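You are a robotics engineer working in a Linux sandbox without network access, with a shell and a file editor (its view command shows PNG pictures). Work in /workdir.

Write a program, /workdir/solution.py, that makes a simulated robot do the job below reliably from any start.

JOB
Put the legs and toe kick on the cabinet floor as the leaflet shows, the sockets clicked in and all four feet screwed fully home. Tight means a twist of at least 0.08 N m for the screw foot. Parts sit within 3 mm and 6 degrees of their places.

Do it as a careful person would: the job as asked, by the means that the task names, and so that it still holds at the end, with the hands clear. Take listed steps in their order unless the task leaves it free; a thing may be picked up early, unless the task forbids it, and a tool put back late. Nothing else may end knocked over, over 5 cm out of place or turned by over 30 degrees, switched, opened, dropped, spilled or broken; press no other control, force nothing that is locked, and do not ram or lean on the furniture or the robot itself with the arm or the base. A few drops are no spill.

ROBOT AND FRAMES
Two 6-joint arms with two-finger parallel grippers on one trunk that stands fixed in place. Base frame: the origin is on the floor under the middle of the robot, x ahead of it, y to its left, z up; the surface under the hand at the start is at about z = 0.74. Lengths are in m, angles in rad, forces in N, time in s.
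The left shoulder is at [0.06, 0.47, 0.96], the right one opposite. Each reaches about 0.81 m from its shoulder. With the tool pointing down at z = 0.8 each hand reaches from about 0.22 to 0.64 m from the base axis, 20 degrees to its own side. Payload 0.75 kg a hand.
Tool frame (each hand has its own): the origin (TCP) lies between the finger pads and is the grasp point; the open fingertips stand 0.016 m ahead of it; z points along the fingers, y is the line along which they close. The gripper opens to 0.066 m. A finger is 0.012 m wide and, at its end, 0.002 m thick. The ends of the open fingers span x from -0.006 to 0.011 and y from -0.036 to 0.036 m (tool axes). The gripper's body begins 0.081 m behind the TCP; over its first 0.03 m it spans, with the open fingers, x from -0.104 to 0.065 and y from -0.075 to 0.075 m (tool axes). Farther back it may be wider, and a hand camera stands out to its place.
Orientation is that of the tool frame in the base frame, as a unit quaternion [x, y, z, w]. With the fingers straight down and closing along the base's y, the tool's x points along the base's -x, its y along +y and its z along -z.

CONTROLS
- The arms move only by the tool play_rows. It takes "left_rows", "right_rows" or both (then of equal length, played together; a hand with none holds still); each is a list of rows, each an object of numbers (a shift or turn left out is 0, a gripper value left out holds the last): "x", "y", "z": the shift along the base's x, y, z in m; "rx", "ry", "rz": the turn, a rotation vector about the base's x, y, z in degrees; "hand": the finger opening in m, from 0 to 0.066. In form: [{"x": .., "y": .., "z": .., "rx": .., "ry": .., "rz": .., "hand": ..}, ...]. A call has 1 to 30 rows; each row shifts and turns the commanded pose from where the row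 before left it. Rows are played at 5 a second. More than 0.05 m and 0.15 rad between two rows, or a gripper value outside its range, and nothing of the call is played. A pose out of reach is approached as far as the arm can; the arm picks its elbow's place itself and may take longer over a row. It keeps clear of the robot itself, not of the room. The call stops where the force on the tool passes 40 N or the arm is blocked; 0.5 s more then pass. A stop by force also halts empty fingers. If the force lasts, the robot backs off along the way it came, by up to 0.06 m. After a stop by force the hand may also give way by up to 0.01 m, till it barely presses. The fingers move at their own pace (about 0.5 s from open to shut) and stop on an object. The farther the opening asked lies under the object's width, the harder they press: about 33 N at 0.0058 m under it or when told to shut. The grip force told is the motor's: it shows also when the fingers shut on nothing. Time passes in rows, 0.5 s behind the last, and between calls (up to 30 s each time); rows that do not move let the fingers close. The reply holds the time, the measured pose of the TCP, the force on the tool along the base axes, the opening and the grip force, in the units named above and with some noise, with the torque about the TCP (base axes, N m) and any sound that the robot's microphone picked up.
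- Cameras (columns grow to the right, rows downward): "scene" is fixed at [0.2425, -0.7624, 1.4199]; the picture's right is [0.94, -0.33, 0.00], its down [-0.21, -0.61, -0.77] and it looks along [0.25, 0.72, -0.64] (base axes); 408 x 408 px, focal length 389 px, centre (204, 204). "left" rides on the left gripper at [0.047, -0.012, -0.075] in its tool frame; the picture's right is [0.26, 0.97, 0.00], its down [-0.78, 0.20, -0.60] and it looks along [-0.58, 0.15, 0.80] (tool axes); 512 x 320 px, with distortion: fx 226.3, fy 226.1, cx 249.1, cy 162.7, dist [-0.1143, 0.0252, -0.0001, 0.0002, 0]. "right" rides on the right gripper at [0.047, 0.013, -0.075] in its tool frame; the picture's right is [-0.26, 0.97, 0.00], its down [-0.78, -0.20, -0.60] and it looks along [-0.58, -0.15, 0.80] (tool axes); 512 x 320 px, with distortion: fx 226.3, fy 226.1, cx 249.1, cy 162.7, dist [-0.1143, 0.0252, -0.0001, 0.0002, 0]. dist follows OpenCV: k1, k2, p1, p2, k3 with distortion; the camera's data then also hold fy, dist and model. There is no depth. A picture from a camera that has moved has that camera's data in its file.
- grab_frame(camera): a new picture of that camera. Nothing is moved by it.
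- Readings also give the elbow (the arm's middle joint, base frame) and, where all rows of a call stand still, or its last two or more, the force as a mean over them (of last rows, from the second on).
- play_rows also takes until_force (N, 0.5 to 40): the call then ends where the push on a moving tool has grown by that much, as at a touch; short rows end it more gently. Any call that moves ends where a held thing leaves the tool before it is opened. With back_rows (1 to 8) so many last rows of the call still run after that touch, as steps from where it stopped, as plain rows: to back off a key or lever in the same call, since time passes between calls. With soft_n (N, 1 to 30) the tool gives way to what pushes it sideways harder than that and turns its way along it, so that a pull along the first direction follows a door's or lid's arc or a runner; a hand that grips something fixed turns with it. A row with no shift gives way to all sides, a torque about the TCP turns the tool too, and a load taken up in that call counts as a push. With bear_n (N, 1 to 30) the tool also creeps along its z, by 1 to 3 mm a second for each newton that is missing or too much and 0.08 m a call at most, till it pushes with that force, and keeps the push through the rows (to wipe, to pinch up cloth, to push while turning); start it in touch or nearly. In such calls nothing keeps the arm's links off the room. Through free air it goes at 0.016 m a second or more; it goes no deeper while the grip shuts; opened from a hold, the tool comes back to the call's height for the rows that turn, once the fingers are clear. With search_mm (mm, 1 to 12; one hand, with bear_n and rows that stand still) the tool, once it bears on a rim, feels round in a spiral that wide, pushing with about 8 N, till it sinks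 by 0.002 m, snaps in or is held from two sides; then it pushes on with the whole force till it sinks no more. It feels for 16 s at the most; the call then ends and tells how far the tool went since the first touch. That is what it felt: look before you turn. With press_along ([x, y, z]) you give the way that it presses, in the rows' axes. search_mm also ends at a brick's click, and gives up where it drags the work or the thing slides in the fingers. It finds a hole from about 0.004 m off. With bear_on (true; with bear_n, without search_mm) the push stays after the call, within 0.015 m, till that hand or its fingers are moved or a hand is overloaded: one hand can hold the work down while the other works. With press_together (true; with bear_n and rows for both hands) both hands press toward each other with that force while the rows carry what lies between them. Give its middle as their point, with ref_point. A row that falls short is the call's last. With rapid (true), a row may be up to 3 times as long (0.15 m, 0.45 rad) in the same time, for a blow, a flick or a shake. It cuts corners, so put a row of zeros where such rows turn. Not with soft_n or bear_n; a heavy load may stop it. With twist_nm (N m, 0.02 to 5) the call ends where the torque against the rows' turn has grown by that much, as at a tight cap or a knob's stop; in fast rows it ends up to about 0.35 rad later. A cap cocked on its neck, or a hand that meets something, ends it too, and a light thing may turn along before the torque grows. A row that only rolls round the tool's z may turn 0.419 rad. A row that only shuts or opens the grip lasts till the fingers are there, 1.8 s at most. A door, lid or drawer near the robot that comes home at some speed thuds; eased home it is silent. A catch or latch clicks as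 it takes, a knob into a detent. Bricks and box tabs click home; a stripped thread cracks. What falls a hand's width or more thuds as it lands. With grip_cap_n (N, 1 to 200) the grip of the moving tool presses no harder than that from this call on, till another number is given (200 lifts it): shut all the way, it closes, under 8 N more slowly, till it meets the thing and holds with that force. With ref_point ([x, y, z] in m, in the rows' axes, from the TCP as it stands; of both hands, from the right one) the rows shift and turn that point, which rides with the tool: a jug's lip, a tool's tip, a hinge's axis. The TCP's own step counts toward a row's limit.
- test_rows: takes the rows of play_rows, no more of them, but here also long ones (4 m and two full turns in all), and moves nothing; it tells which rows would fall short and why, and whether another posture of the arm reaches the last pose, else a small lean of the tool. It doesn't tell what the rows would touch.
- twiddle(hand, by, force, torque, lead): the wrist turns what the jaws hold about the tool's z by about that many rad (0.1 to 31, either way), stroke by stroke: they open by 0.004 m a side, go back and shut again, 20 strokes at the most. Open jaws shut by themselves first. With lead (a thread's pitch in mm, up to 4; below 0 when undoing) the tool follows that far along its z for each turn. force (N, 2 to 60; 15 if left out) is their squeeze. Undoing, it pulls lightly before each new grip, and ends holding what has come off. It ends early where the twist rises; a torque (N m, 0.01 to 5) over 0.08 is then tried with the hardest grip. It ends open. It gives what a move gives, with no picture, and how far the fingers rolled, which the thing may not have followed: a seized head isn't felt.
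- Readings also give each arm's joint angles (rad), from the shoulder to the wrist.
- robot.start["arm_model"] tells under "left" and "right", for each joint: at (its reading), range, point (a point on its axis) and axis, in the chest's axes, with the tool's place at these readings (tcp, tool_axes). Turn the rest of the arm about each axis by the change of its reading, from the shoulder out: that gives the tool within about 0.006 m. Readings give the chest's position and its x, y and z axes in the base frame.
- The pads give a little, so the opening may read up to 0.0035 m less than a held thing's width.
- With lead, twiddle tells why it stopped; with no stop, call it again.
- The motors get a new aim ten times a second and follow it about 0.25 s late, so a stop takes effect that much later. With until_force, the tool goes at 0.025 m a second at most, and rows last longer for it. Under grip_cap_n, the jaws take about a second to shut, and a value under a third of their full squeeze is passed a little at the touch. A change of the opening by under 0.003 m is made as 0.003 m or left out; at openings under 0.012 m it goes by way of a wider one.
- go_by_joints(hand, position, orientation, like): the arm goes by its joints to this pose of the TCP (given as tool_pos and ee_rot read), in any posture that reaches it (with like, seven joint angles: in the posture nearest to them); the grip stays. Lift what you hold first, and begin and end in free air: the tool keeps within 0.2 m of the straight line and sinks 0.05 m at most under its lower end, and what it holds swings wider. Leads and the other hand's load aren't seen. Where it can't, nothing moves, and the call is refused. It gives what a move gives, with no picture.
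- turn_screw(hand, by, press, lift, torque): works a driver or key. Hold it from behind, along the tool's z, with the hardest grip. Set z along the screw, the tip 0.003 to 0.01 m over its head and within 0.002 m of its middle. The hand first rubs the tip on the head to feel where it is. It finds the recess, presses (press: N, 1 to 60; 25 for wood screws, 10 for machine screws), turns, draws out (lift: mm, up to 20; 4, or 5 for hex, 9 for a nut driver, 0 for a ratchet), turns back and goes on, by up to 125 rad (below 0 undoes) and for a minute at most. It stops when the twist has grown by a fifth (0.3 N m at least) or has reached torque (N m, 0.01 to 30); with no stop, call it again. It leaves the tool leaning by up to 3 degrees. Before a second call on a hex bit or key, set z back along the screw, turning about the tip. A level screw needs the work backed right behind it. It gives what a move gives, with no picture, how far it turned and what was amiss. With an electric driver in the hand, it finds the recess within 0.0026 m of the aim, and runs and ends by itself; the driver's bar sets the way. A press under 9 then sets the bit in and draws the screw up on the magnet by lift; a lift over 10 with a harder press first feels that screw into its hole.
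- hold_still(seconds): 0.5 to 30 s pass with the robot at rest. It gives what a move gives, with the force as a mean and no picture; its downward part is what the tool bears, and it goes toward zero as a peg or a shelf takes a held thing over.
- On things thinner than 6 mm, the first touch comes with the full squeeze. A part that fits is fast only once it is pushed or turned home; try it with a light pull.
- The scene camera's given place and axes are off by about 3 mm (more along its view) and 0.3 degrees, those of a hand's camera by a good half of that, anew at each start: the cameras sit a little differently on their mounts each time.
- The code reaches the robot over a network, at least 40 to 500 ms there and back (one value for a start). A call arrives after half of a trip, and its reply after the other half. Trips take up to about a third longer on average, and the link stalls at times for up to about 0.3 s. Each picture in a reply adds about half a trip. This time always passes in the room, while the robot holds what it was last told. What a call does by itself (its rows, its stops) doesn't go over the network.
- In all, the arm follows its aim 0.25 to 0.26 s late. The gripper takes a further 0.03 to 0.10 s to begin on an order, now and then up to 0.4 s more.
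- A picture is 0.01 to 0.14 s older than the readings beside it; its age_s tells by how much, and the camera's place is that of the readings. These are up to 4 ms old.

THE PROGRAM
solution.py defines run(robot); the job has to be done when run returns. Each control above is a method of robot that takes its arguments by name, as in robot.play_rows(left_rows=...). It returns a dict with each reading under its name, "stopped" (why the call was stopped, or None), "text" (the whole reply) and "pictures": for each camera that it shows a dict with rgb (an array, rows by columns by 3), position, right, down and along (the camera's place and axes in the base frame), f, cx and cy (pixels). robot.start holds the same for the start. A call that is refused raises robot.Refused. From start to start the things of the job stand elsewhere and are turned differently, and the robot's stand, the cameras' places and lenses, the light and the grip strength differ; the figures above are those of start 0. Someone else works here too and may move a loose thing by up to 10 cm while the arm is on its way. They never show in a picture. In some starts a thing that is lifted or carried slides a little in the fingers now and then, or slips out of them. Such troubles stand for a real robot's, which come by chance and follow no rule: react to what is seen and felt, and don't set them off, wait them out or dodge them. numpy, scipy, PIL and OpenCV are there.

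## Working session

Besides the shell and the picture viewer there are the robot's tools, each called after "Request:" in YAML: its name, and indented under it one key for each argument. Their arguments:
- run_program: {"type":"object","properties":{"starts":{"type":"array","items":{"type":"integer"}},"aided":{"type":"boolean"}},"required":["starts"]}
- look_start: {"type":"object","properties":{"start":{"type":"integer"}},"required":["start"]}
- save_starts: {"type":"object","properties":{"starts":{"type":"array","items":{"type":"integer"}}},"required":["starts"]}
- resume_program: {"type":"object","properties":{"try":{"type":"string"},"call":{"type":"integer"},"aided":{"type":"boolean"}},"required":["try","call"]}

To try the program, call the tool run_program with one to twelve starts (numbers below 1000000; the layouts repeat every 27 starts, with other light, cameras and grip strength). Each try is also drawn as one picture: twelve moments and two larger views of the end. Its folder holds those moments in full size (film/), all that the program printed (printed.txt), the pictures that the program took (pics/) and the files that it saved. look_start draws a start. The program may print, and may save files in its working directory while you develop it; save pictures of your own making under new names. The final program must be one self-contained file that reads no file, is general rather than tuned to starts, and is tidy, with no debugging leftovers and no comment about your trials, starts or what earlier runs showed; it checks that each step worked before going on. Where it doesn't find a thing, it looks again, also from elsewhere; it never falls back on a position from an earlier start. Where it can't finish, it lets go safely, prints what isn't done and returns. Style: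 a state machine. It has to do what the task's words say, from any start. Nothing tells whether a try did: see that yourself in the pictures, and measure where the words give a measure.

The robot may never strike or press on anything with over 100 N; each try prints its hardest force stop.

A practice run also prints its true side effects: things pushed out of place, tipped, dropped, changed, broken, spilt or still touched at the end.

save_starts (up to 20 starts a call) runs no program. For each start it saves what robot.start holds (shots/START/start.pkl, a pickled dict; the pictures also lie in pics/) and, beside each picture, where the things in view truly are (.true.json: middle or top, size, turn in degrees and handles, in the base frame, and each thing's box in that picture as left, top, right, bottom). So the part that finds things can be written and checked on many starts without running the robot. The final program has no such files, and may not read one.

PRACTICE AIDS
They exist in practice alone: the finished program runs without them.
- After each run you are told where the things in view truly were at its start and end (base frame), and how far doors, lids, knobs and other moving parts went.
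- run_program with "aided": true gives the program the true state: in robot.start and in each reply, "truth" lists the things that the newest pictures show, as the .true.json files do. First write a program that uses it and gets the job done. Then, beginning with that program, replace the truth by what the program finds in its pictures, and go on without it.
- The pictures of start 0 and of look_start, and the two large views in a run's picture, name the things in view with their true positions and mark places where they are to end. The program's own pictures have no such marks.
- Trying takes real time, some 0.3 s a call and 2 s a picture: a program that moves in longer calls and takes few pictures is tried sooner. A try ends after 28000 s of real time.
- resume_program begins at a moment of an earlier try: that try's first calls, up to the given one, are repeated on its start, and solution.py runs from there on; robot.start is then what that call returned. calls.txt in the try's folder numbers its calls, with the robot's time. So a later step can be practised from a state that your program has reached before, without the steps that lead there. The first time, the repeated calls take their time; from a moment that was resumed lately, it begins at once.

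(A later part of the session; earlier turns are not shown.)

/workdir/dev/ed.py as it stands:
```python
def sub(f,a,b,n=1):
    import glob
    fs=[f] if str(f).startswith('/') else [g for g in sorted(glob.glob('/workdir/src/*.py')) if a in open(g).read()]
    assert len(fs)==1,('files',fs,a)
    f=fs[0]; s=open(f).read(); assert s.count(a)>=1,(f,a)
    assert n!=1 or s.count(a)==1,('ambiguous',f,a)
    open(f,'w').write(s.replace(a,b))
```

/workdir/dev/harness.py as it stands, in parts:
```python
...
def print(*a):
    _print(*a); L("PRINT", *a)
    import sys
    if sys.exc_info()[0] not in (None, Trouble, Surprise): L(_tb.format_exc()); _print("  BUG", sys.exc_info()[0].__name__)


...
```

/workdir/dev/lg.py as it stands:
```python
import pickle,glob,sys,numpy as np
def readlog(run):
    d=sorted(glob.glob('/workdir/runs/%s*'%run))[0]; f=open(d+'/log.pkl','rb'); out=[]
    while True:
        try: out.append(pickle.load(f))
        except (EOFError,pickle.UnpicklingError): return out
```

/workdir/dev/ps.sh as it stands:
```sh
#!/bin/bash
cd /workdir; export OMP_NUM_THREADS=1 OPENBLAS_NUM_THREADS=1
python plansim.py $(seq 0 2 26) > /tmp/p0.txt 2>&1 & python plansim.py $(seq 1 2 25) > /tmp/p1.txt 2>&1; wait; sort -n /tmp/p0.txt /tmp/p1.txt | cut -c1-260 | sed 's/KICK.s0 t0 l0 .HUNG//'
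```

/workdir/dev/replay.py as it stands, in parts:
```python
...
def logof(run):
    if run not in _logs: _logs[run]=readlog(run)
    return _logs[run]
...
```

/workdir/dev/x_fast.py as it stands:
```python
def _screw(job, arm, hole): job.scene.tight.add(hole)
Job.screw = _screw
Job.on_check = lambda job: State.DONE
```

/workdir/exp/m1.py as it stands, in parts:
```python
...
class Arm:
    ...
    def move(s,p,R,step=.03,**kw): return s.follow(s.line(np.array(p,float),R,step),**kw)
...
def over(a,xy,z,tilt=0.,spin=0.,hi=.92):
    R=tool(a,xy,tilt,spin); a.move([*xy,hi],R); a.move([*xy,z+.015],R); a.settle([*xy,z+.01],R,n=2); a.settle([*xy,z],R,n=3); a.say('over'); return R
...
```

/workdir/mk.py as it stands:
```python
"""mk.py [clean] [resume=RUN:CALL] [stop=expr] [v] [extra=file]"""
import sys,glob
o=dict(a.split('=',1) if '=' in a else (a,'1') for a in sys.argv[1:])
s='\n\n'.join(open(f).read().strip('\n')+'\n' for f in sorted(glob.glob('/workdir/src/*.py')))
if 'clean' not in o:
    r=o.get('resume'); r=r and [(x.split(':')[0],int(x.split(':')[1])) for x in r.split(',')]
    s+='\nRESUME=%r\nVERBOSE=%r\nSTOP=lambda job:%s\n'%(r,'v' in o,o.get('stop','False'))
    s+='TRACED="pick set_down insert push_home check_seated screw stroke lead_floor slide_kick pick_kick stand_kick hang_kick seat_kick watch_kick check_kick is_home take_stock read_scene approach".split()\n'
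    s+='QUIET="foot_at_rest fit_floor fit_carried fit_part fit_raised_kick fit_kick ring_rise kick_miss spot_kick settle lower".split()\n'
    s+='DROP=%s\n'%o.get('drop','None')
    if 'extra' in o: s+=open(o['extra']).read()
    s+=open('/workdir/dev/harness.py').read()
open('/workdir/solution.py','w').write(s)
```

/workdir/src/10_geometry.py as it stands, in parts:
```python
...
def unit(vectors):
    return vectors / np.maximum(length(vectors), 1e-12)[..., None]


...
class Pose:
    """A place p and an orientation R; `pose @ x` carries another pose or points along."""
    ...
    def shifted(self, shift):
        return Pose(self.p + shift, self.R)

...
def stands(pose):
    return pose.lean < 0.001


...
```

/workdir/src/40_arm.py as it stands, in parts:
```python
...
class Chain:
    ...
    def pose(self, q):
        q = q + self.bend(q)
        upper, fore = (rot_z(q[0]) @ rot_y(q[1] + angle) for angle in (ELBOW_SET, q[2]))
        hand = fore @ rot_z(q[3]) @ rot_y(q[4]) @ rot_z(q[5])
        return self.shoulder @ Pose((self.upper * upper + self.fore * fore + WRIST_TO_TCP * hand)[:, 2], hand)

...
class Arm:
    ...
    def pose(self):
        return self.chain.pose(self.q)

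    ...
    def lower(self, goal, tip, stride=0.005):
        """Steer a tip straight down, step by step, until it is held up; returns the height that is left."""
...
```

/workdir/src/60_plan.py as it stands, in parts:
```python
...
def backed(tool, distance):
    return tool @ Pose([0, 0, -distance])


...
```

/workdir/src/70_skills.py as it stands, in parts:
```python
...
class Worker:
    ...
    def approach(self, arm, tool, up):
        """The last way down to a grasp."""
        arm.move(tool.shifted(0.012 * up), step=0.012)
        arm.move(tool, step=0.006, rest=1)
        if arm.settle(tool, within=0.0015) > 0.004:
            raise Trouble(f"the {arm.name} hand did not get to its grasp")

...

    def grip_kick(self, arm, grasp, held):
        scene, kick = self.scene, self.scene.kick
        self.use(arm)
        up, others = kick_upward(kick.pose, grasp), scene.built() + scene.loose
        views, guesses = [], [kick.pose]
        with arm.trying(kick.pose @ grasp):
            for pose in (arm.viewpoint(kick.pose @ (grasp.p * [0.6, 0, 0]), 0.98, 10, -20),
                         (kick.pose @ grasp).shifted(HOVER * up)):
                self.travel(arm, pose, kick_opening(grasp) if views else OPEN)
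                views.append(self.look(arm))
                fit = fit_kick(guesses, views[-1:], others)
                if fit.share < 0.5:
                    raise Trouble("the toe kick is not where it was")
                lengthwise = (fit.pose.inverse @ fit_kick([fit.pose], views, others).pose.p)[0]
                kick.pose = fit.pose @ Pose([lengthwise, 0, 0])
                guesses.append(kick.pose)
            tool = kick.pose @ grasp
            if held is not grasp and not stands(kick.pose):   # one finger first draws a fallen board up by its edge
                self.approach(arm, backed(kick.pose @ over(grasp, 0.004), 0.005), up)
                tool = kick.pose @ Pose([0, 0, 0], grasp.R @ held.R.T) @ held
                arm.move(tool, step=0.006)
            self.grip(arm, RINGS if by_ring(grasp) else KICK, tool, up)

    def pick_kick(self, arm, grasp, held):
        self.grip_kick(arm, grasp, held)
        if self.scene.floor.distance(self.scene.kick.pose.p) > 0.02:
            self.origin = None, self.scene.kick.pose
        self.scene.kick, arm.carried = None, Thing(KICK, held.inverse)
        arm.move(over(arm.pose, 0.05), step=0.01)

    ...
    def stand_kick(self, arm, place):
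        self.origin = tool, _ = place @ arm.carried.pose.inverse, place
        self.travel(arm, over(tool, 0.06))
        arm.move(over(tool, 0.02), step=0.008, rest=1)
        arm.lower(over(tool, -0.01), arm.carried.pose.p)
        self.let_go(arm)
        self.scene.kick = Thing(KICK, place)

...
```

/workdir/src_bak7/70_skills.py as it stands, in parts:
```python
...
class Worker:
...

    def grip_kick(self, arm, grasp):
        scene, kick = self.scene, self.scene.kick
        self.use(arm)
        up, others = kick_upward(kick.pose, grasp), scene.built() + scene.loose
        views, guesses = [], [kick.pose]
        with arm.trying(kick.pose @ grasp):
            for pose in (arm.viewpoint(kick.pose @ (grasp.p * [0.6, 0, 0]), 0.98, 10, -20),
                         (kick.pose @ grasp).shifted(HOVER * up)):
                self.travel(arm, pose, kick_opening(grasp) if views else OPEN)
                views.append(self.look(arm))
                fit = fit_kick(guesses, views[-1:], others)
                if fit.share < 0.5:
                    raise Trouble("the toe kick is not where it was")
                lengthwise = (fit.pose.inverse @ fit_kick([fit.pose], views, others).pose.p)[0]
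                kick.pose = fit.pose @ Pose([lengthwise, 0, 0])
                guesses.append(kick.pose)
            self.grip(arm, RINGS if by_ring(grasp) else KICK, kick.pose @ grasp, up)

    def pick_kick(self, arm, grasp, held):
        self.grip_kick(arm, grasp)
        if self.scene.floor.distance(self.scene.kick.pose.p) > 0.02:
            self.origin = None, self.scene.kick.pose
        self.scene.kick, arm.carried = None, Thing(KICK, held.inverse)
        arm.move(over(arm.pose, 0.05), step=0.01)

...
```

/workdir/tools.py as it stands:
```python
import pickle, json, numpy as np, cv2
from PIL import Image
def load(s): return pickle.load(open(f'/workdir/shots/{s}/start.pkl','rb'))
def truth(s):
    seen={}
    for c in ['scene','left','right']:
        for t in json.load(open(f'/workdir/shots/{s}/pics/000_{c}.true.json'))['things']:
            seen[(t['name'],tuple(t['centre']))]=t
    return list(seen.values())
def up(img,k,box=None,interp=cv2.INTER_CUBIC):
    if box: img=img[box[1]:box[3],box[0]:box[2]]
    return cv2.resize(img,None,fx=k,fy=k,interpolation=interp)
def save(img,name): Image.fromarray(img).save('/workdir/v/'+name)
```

Request:
resume_program:
  try: "067_start93"
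  call: 429
  aided: true

```text
start 93: the program ran to its end; ended at 1470 s after 163 calls; force stops 0; side effects: none; picture: runs/073_start93/film.png
truly, at the start (base frame, m): cabinet floor middle [0.402, 0.027, 0.749], turned -91.0 degrees; cabinet leg middle [0.469, 0.373, 0.782], turned 86.0 degrees; cabinet leg middle [0.487, 0.229, 0.782], turned -178.0 degrees; cabinet leg middle [0.633, 0.209, 0.782], turned 65.0 degrees; cabinet leg middle [0.621, -0.307, 0.782], turned 38.0 degrees; toe kick middle [0.587, -0.008, 0.781], turned -90.0 degrees; leg socket middle [0.331, 0.268, 0.76], turned -81.0 degrees; leg socket middle [0.658, 0.314, 0.76], turned -109.0 degrees; leg socket middle [0.386, 0.424, 0.76], turned -82.0 degrees; leg socket middle [0.562, 0.324, 0.76], turned 165.0 degrees; screw foot middle [0.427, -0.214, 0.757], turned -119.0 degrees; screw foot middle [0.531, -0.396, 0.757], turned 13.0 degrees; screw foot middle [0.338, -0.324, 0.757], turned 13.0 degrees; screw foot middle [0.531, -0.268, 0.757], turned -14.0 degrees
truly, at the end (base frame, m): cabinet floor middle [0.361, -0.005, 0.749], turned -93.0 degrees; cabinet leg middle [0.317, 0.107, 0.806], turned 31.0 degrees; cabinet leg middle [0.447, 0.1, 0.806], turned 93.0 degrees; cabinet leg middle [0.435, -0.119, 0.806], turned 81.0 degrees; cabinet leg middle [0.305, -0.113, 0.806], turned 77.0 degrees; toe kick middle [0.592, -0.33, 0.781], turned -90.0 degrees; leg socket middle [0.316, 0.107, 0.768], turned -110.0 degrees; leg socket middle [0.305, -0.113, 0.768], turned -167.0 degrees; leg socket middle [0.435, -0.119, 0.768], turned -81.0 degrees; leg socket middle [0.446, 0.1, 0.768], turned 51.0 degrees; screw foot middle [0.427, -0.214,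 0.757], turned -119.0 degrees; screw foot middle [0.485, -0.399, 0.757], turned 15.0 degrees; screw foot middle [0.338, -0.324, 0.757], turned 13.0 degrees; screw foot middle [0.471, -0.273, 0.757], turned -5.0 degrees
KICK: the right hand missed the toe kick
KICK: the right hand missed the toe kick
troubles 2 calls 592
```

```bash
cd /workdir && grep -v "=fit_part\|=fit_floor\|ring_rise\|=fit_raised\|=lower\|=settle\|fit_carried" runs/073_start93/log.txt | grep -v "^      =fit_kick" | cut -c1-170 | head -70; cat > /tmp/a.py <<'E'
exec(open('/workdir/dev/replay.py').read())
for run,a,b in (('073_start93',429,600),):
  print(run)
  for name,n,k,r in logof(run)[1:]:
    if a<n<=b and name=='play_rows' and 'right_rows' in k and k['right_rows'][0].get('hand')==0:
        print(n,k['right_rows'][0]['hand'],np.array(r['right_tool_pos'])*1e3,r['right_opening'],r['right_contact_force'],r['right_finger_force'],(r['stopped'] or '')[:30])
E
python /tmp/a.py
```

```text
PRINT resume ('067_start93', 429) 0.0017937377450510908
STEP KICK call 429 t0 cpu0
> pick_kick R <[ 0.   0.  56.5] y7.9 l52.7> <[ 0.  0. 70.] y-0.0 l10.0> #429
  =fit_kick#432 <[ 615.3 -327.1  743.5] y-89.6 l40.1> share 0.90 n 207
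  =fit_kick#432 <[ 615.3 -327.1  743.5] y-89.6 l40.1> share 0.90 n 206
  =fit_kick#435 <[ 614.  -327.8  743.5] y-89.6 l40.1> share 0.97 n 144
  =fit_kick#435 <[ 614.2 -327.1  743.5] y-89.6 l40.1> share 0.91 n 342
  > approach R <[ 652.  -327.8  794.7] y-87.6 l15.6> [-201.4 -177.3  963.3] #435
  > approach R <[ 599.6 -327.3  812. ] y-87.6 l15.6> [-201.4 -177.3  963.3] #438
  > approach R <[ 598.8 -328.   815.9] y-87.6 l15.6> [-201.4 -177.3  963.3] #443
PRINT KICK: the right hand missed the toe kick
STEP RECOVER call 447 t998 cpu2
> take_stock #451
  > read_scene [12] #480
    =spot_kick#480 <[ 578.6 -328.2  743.2] y-87.6 l40.0>
    = True
STEP KICK call 480 t1092 cpu21
> pick_kick R <[ 0.   0.  61.8] y6.5 l41.0> <[ 0.  0. 70.] y-0.0 l10.0> #480
  =fit_kick#484 <[ 579.5 -327.9  743.2] y-87.7 l40.0> share 0.98 n 213
  =fit_kick#484 <[ 579.5 -327.9  743.2] y-87.7 l40.0> share 0.98 n 213
  =fit_kick#487 <[ 578.3 -328.2  743.2] y-87.6 l40.0> share 0.80 n 119
  =fit_kick#487 <[ 578.7 -327.9  743.2] y-87.5 l40.0> share 0.82 n 301
  > approach R <[ 620.5 -327.2  798.6] y-87.6 l10.2> [   7.2 -177.1  984.2] #487
  > approach R <[ 578.2 -328.2  813.2] y-87.6 l10.2> [   7.2 -177.1  984.2] #492
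  > approach R <[ 578.3 -328.9  817.1] y-87.6 l10.2> [   7.2 -177.1  984.2] #500
PRINT KICK: the right hand missed the toe kick
STEP RECOVER call 503 t1152 cpu23
> take_stock #507
  > read_scene [12] #536
    =spot_kick#536 <[ 534.2 -330.6  743.1] y-85.0 l40.0>
    = False
  > read_scene [22] #567
    =spot_kick#567 <[ 534.2 -330.7  743.4] y-85.0 l39.9>
    = True
STEP KICK call 567 t1370 cpu72
> pick_kick R <[ 0.   0.  66.7] y-166.3 l38.3> <[ 0.  0. 70.] y180.0 l30.0> #567
  =fit_kick#570 <[ 534.8 -330.   743.4] y-85.1 l39.9> share 0.99 n 185
  =fit_kick#570 <[ 534.9 -330.   743.4] y-85.1 l39.9> share 0.99 n 185
  =fit_kick#574 <[ 533.8 -331.6  743.4] y-84.9 l39.9> share 0.75 n 143
  =fit_kick#574 <[ 534.  -330.5  743.4] y-85.1 l39.9> share 0.84 n 317
  > approach R <[ 580.2 -328.9  801.9] y86.7 l33.2> [ 264.7 -478.8  837.1] #574
  > approach R <[ 551.6 -328.9  811.1] y86.7 l33.2> [ 264.7 -478.8  837.1] #577
  > approach R <[ 552.7 -330.8  814.4] y86.7 l33.2> [ 264.7 -478.8  837.1] #582
> stand_kick R <[ 565. -330.  740.] y-90.0 l0.0> #586
STEP KICK call 592 t1470 cpu75
END call 592 t1470 cpu75
073_start93
442 0.0 [ 597.6 -323.9  812.2] 0.0214 [-7.1, -2.8, 5.0] 33.3 
447 0.0 [ 599.3 -325.4  819.9] 0.0 [2.6, 0.4, 10.7] 23.9 
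499 0.0 [ 577.1 -327.3  819.7] 0.0169 [0.9, 1.5, 1.4] 32.6 
503 0.0 [ 580.6 -327.2  825. ] 0.0 [-17.6, -5.0, 9.4] 25.3 
581 0.0 [ 547.  -328.5  808. ] 0.016 [-6.1, -0.9, 5.7] 32.9 
585 0.0 [ 548.  -329.5  812.1] 0.0141 [24.4, 2.7, 0.8] 32.8 
```

```bash
cd /workdir && cat > /tmp/e.py <<'E'
exec(open('/workdir/dev/ed.py').read())
sub(0,"    def grip_kick(self, arm, grasp, held):","    def grip_kick(self, arm, grasp):")
sub(0,"        self.grip_kick(arm, grasp, held)\n","        self.grip_kick(arm, grasp)\n",2)
sub(0,"""            if held is not grasp and not stands(kick.pose):   # one finger first draws a fallen board up by its edge
                self.approach(arm, backed(kick.pose @ over(grasp, 0.004), 0.005), up)
                tool = kick.pose @ Pose([0, 0, 0], grasp.R @ held.R.T) @ held
                arm.move(tool, step=0.006)
""","""            if abs(grasp.R[2, 1]) > 0.7:   # a board that has fallen far off is first drawn in by its top edge
                hook = backed(kick.pose @ over(grasp, 0.004), 0.005)
                self.approach(arm, hook, up)
                tool = hook.shifted(-0.05 * unit(kick.pose.R[:, 2] * [1, 1, 0]))
                arm.move(tool, step=0.006)
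""")
E
python /tmp/e.py; awk 'length>120' src/*.py; python mk.py resume=070_start90:394,067_start93:429 extra=dev/x_fast.py "stop=job.troubles>3 or job.scene.kick_hung or (job.scene.kick and stands(job.scene.kick.pose))"
```

```text
(no output)
```

Request:
resume_program:
  try: "067_start93"
  call: 429
  aided: true

```text
start 93: the program ran to its end; ended at 1174 s after 78 calls; force stops 0; side effects: none; picture: runs/074_start93/film.png
truly, at the start (base frame, m): cabinet floor middle [0.402, 0.027, 0.749], turned -91.0 degrees; cabinet leg middle [0.469, 0.373, 0.782], turned 86.0 degrees; cabinet leg middle [0.487, 0.229, 0.782], turned -178.0 degrees; cabinet leg middle [0.633, 0.209, 0.782], turned 65.0 degrees; cabinet leg middle [0.621, -0.307, 0.782], turned 38.0 degrees; toe kick middle [0.587, -0.008, 0.781], turned -90.0 degrees; leg socket middle [0.331, 0.268, 0.76], turned -81.0 degrees; leg socket middle [0.658, 0.314, 0.76], turned -109.0 degrees; leg socket middle [0.386, 0.424, 0.76], turned -82.0 degrees; leg socket middle [0.562, 0.324, 0.76], turned 165.0 degrees; screw foot middle [0.427, -0.214, 0.757], turned -119.0 degrees; screw foot middle [0.531, -0.396, 0.757], turned 13.0 degrees; screw foot middle [0.338, -0.324, 0.757], turned 13.0 degrees; screw foot middle [0.531, -0.268, 0.757], turned -14.0 degrees
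truly, at the end (base frame, m): cabinet floor middle [0.361, -0.005, 0.749], turned -93.0 degrees; cabinet leg middle [0.317, 0.107, 0.806], turned 31.0 degrees; cabinet leg middle [0.447, 0.1, 0.806], turned 93.0 degrees; cabinet leg middle [0.435, -0.119, 0.806], turned 81.0 degrees; cabinet leg middle [0.305, -0.113, 0.806], turned 77.0 degrees; toe kick middle [0.604, -0.331, 0.781], turned -90.0 degrees; leg socket middle [0.316, 0.107, 0.768], turned -110.0 degrees; leg socket middle [0.305, -0.113, 0.768], turned -167.0 degrees; leg socket middle [0.435, -0.119, 0.768], turned -81.0 degrees; leg socket middle [0.446, 0.1, 0.768], turned 51.0 degrees; screw foot middle [0.427, -0.214, 0.757], turned -119.0 degrees; screw foot middle [0.531, -0.396, 0.757], turned 13.0 degrees; screw foot middle [0.338, -0.324, 0.757], turned 13.0 degrees; screw foot middle [0.531, -0.268, 0.757], turned -14.0 degrees
KICK: the right hand missed the toe kick
troubles 1 calls 507
```

Request:
resume_program:
  try: "070_start90"
  call: 394
  aided: true

```text
start 90: the program ran to its end; ended at 960 s after 24 calls; force stops 0; side effects: none; picture: runs/075_start90/film.png
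truly, at the start (base frame, m): cabinet floor middle [0.425, -0.055, 0.749], turned -88.0 degrees; cabinet leg middle [0.486, 0.17, 0.782], turned -100.0 degrees; cabinet leg middle [0.405, 0.147, 0.782], turned 49.0 degrees; cabinet leg middle [0.588, -0.304, 0.782], turned -21.0 degrees; cabinet leg middle [0.429, -0.427, 0.782], turned 130.0 degrees; toe kick middle [0.621, -0.08, 0.781], turned -90.0 degrees; leg socket middle [0.409, 0.276, 0.76], turned 27.0 degrees; leg socket middle [0.313, 0.247, 0.76], turned 146.0 degrees; leg socket middle [0.618, 0.19, 0.76], turned 60.0 degrees; leg socket middle [0.512, 0.341, 0.76], turned 48.0 degrees; screw foot middle [0.56, -0.414, 0.757], turned -130.0 degrees; screw foot middle [0.335, -0.443, 0.757], turned -125.0 degrees; screw foot middle [0.456, -0.287, 0.757], turned -1.0 degrees; screw foot middle [0.343, -0.279, 0.757], turned -15.0 degrees
truly, at the end (base frame, m): cabinet floor middle [0.347, -0.054, 0.749], turned -80.0 degrees; cabinet leg middle [0.277, 0.045, 0.806], turned -129.0 degrees; cabinet leg middle [0.405, 0.069, 0.806], turned -18.0 degrees; cabinet leg middle [0.445, -0.148, 0.806], turned 92.0 degrees; cabinet leg middle [0.317, -0.172, 0.806], turned -174.0 degrees; toe kick middle [0.549, -0.38, 0.758], turned -107.0 degrees; leg socket middle [0.445, -0.148, 0.768], turned 66.0 degrees; leg socket middle [0.277, 0.045, 0.768], turned 145.0 degrees; leg socket middle [0.317, -0.171, 0.768], turned 33.0 degrees; leg socket middle [0.405, 0.069, 0.768], turned -44.0 degrees; screw foot middle [0.56, -0.414, 0.757], turned -130.0 degrees; screw foot middle [0.335, -0.443, 0.757], turned -125.0 degrees; screw foot middle [0.456, -0.287, 0.757], turned -1.0 degrees; screw foot middle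 [0.343, -0.279, 0.757], turned -15.0 degrees
troubles 0 calls 418
```

```bash
cd /workdir && grep "=lower" runs/075_start90/log.txt | tail -2; cat > /tmp/e.py <<'E'
exec(open('/workdir/dev/ed.py').read())
sub(0,"        arm.lower(over(tool, -0.01), arm.carried.pose.p)\n","        arm.lower(over(tool, -0.035), arm.carried.pose.p)\n")
E
python /tmp/e.py; grep -h -A6 "> stand_kick" runs/064_start*/log.txt | grep "=lower" | head -12; python mk.py clean; dev/ps.sh 2>&1 | tail -8 | cut -c1-200; python mk.py "drop=(8,45)" extra=dev/x_fast.py "stop=job.troubles>6 or job.scene.kick_down"
```

```text
  =lower#416 7.1
  =lower#463 8.6
  =lower#394 9.1
  =lower#399 9.3
  =lower#439 7.0
  =lower#342 9.5
  =lower#435 11.0
  =lower#404 12.1
  =lower#447 8.7
  =lower#358 5.7
19 7s 21 ops LFLOOR(36,-1,-90) RKICK[s45 t-39 l5 ]>(34,-33,-90) R
20 5s 19 ops LFLOOR(36,-1,-90) RKICK[s45 t-39 l5 ]>(48,-33,-90) R
21 6s 18 ops RKICK[s-25 t29 l32 ]>(58,-33,90) R
22 5s 19 ops RFLOOR(36,0,-90) RKICK[s45 t-39 l5 ]>(52,-36,-90) R
23 7s 21 ops RFLOOR(36,0,-90) LKICK[s-60 t50 l-5 ]>(58,33,-90) L
24 9s 20 ops LFLOOR(36,0,-90) RKICK[s45 t-50 l5 ]>(60,-36,-105) Ll59 q0.75!K>(30,3) R
25 9s 22 ops LFLOOR(36,-4,-80) RKICK[s45 t-50 l5 ]>(42,-36,-90) R
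26 5s 21 ops LFLOOR(35,-5,-80) RKSLIDE[l-25]>(64,-30) RKICK[s0 t29 l0 ]HUNG
```

```bash
cd /workdir && ls runs/075_start90/film | head -20; grep -v "=fit_part" runs/075_start90/log.txt | cut -c1-150 | tail -14; python - <<'E'
import cv2,glob,numpy as np
fs=sorted(glob.glob('/workdir/runs/075_start90/film/*.png'))
ims=[cv2.imread(f) for f in fs]; print([i.shape for i in ims][:1],len(ims))
sel=[cv2.resize(i,(400,int(400*i.shape[0]/i.shape[1]))) for i in ims[-8:-2]]
cv2.imwrite('/workdir/v/a.png',np.vstack([np.hstack(sel[:3]),np.hstack(sel[3:])]))
E
```

```text
00_903s.png
01_903s.png
02_903s.png
03_951s.png
04_951s.png
05_951s.png
06_951s.png
07_951s.png
08_951s.png
09_960s.png
10_960s.png
11_960s.png
STEP KICK call 394 t0 cpu0
> pick_kick R <[60.   0.  53.5] y-134.7 l70.1> <[60.  0. 70.] y180.0 l50.0> #394
  =fit_kick#397 <[ 599.8 -120.4  767.1] y-98.2 l59.3> share 0.97 n 201
  =fit_kick#397 <[ 599.8 -120.4  767.1] y-98.2 l59.3> share 0.97 n 201
  =fit_kick#400 <[ 599.2 -120.5  767.1] y-98.2 l59.3> share 0.89 n 110
  =fit_kick#400 <[ 599.4 -120.4  767.1] y-98.3 l59.3> share 0.94 n 314
  > approach R <[ 639.1 -190.7  799.5] y80.2 l50.1> [ -95.  -761.7  640.9] #400
    =settle#402 1.4
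  > approach R <[ 589.7 -183.5  799.5] y80.2 l50.1> [ -95.  -761.7  640.9] #403
    =settle#406 1.3
> stand_kick R <[ 490. -360.  740.] y-105.0 l0.0> #408
  =lower#416 7.1
STEP KICK call 418 t960 cpu5
END call 418 t960 cpu5
[(400, 640, 3)] 12
```

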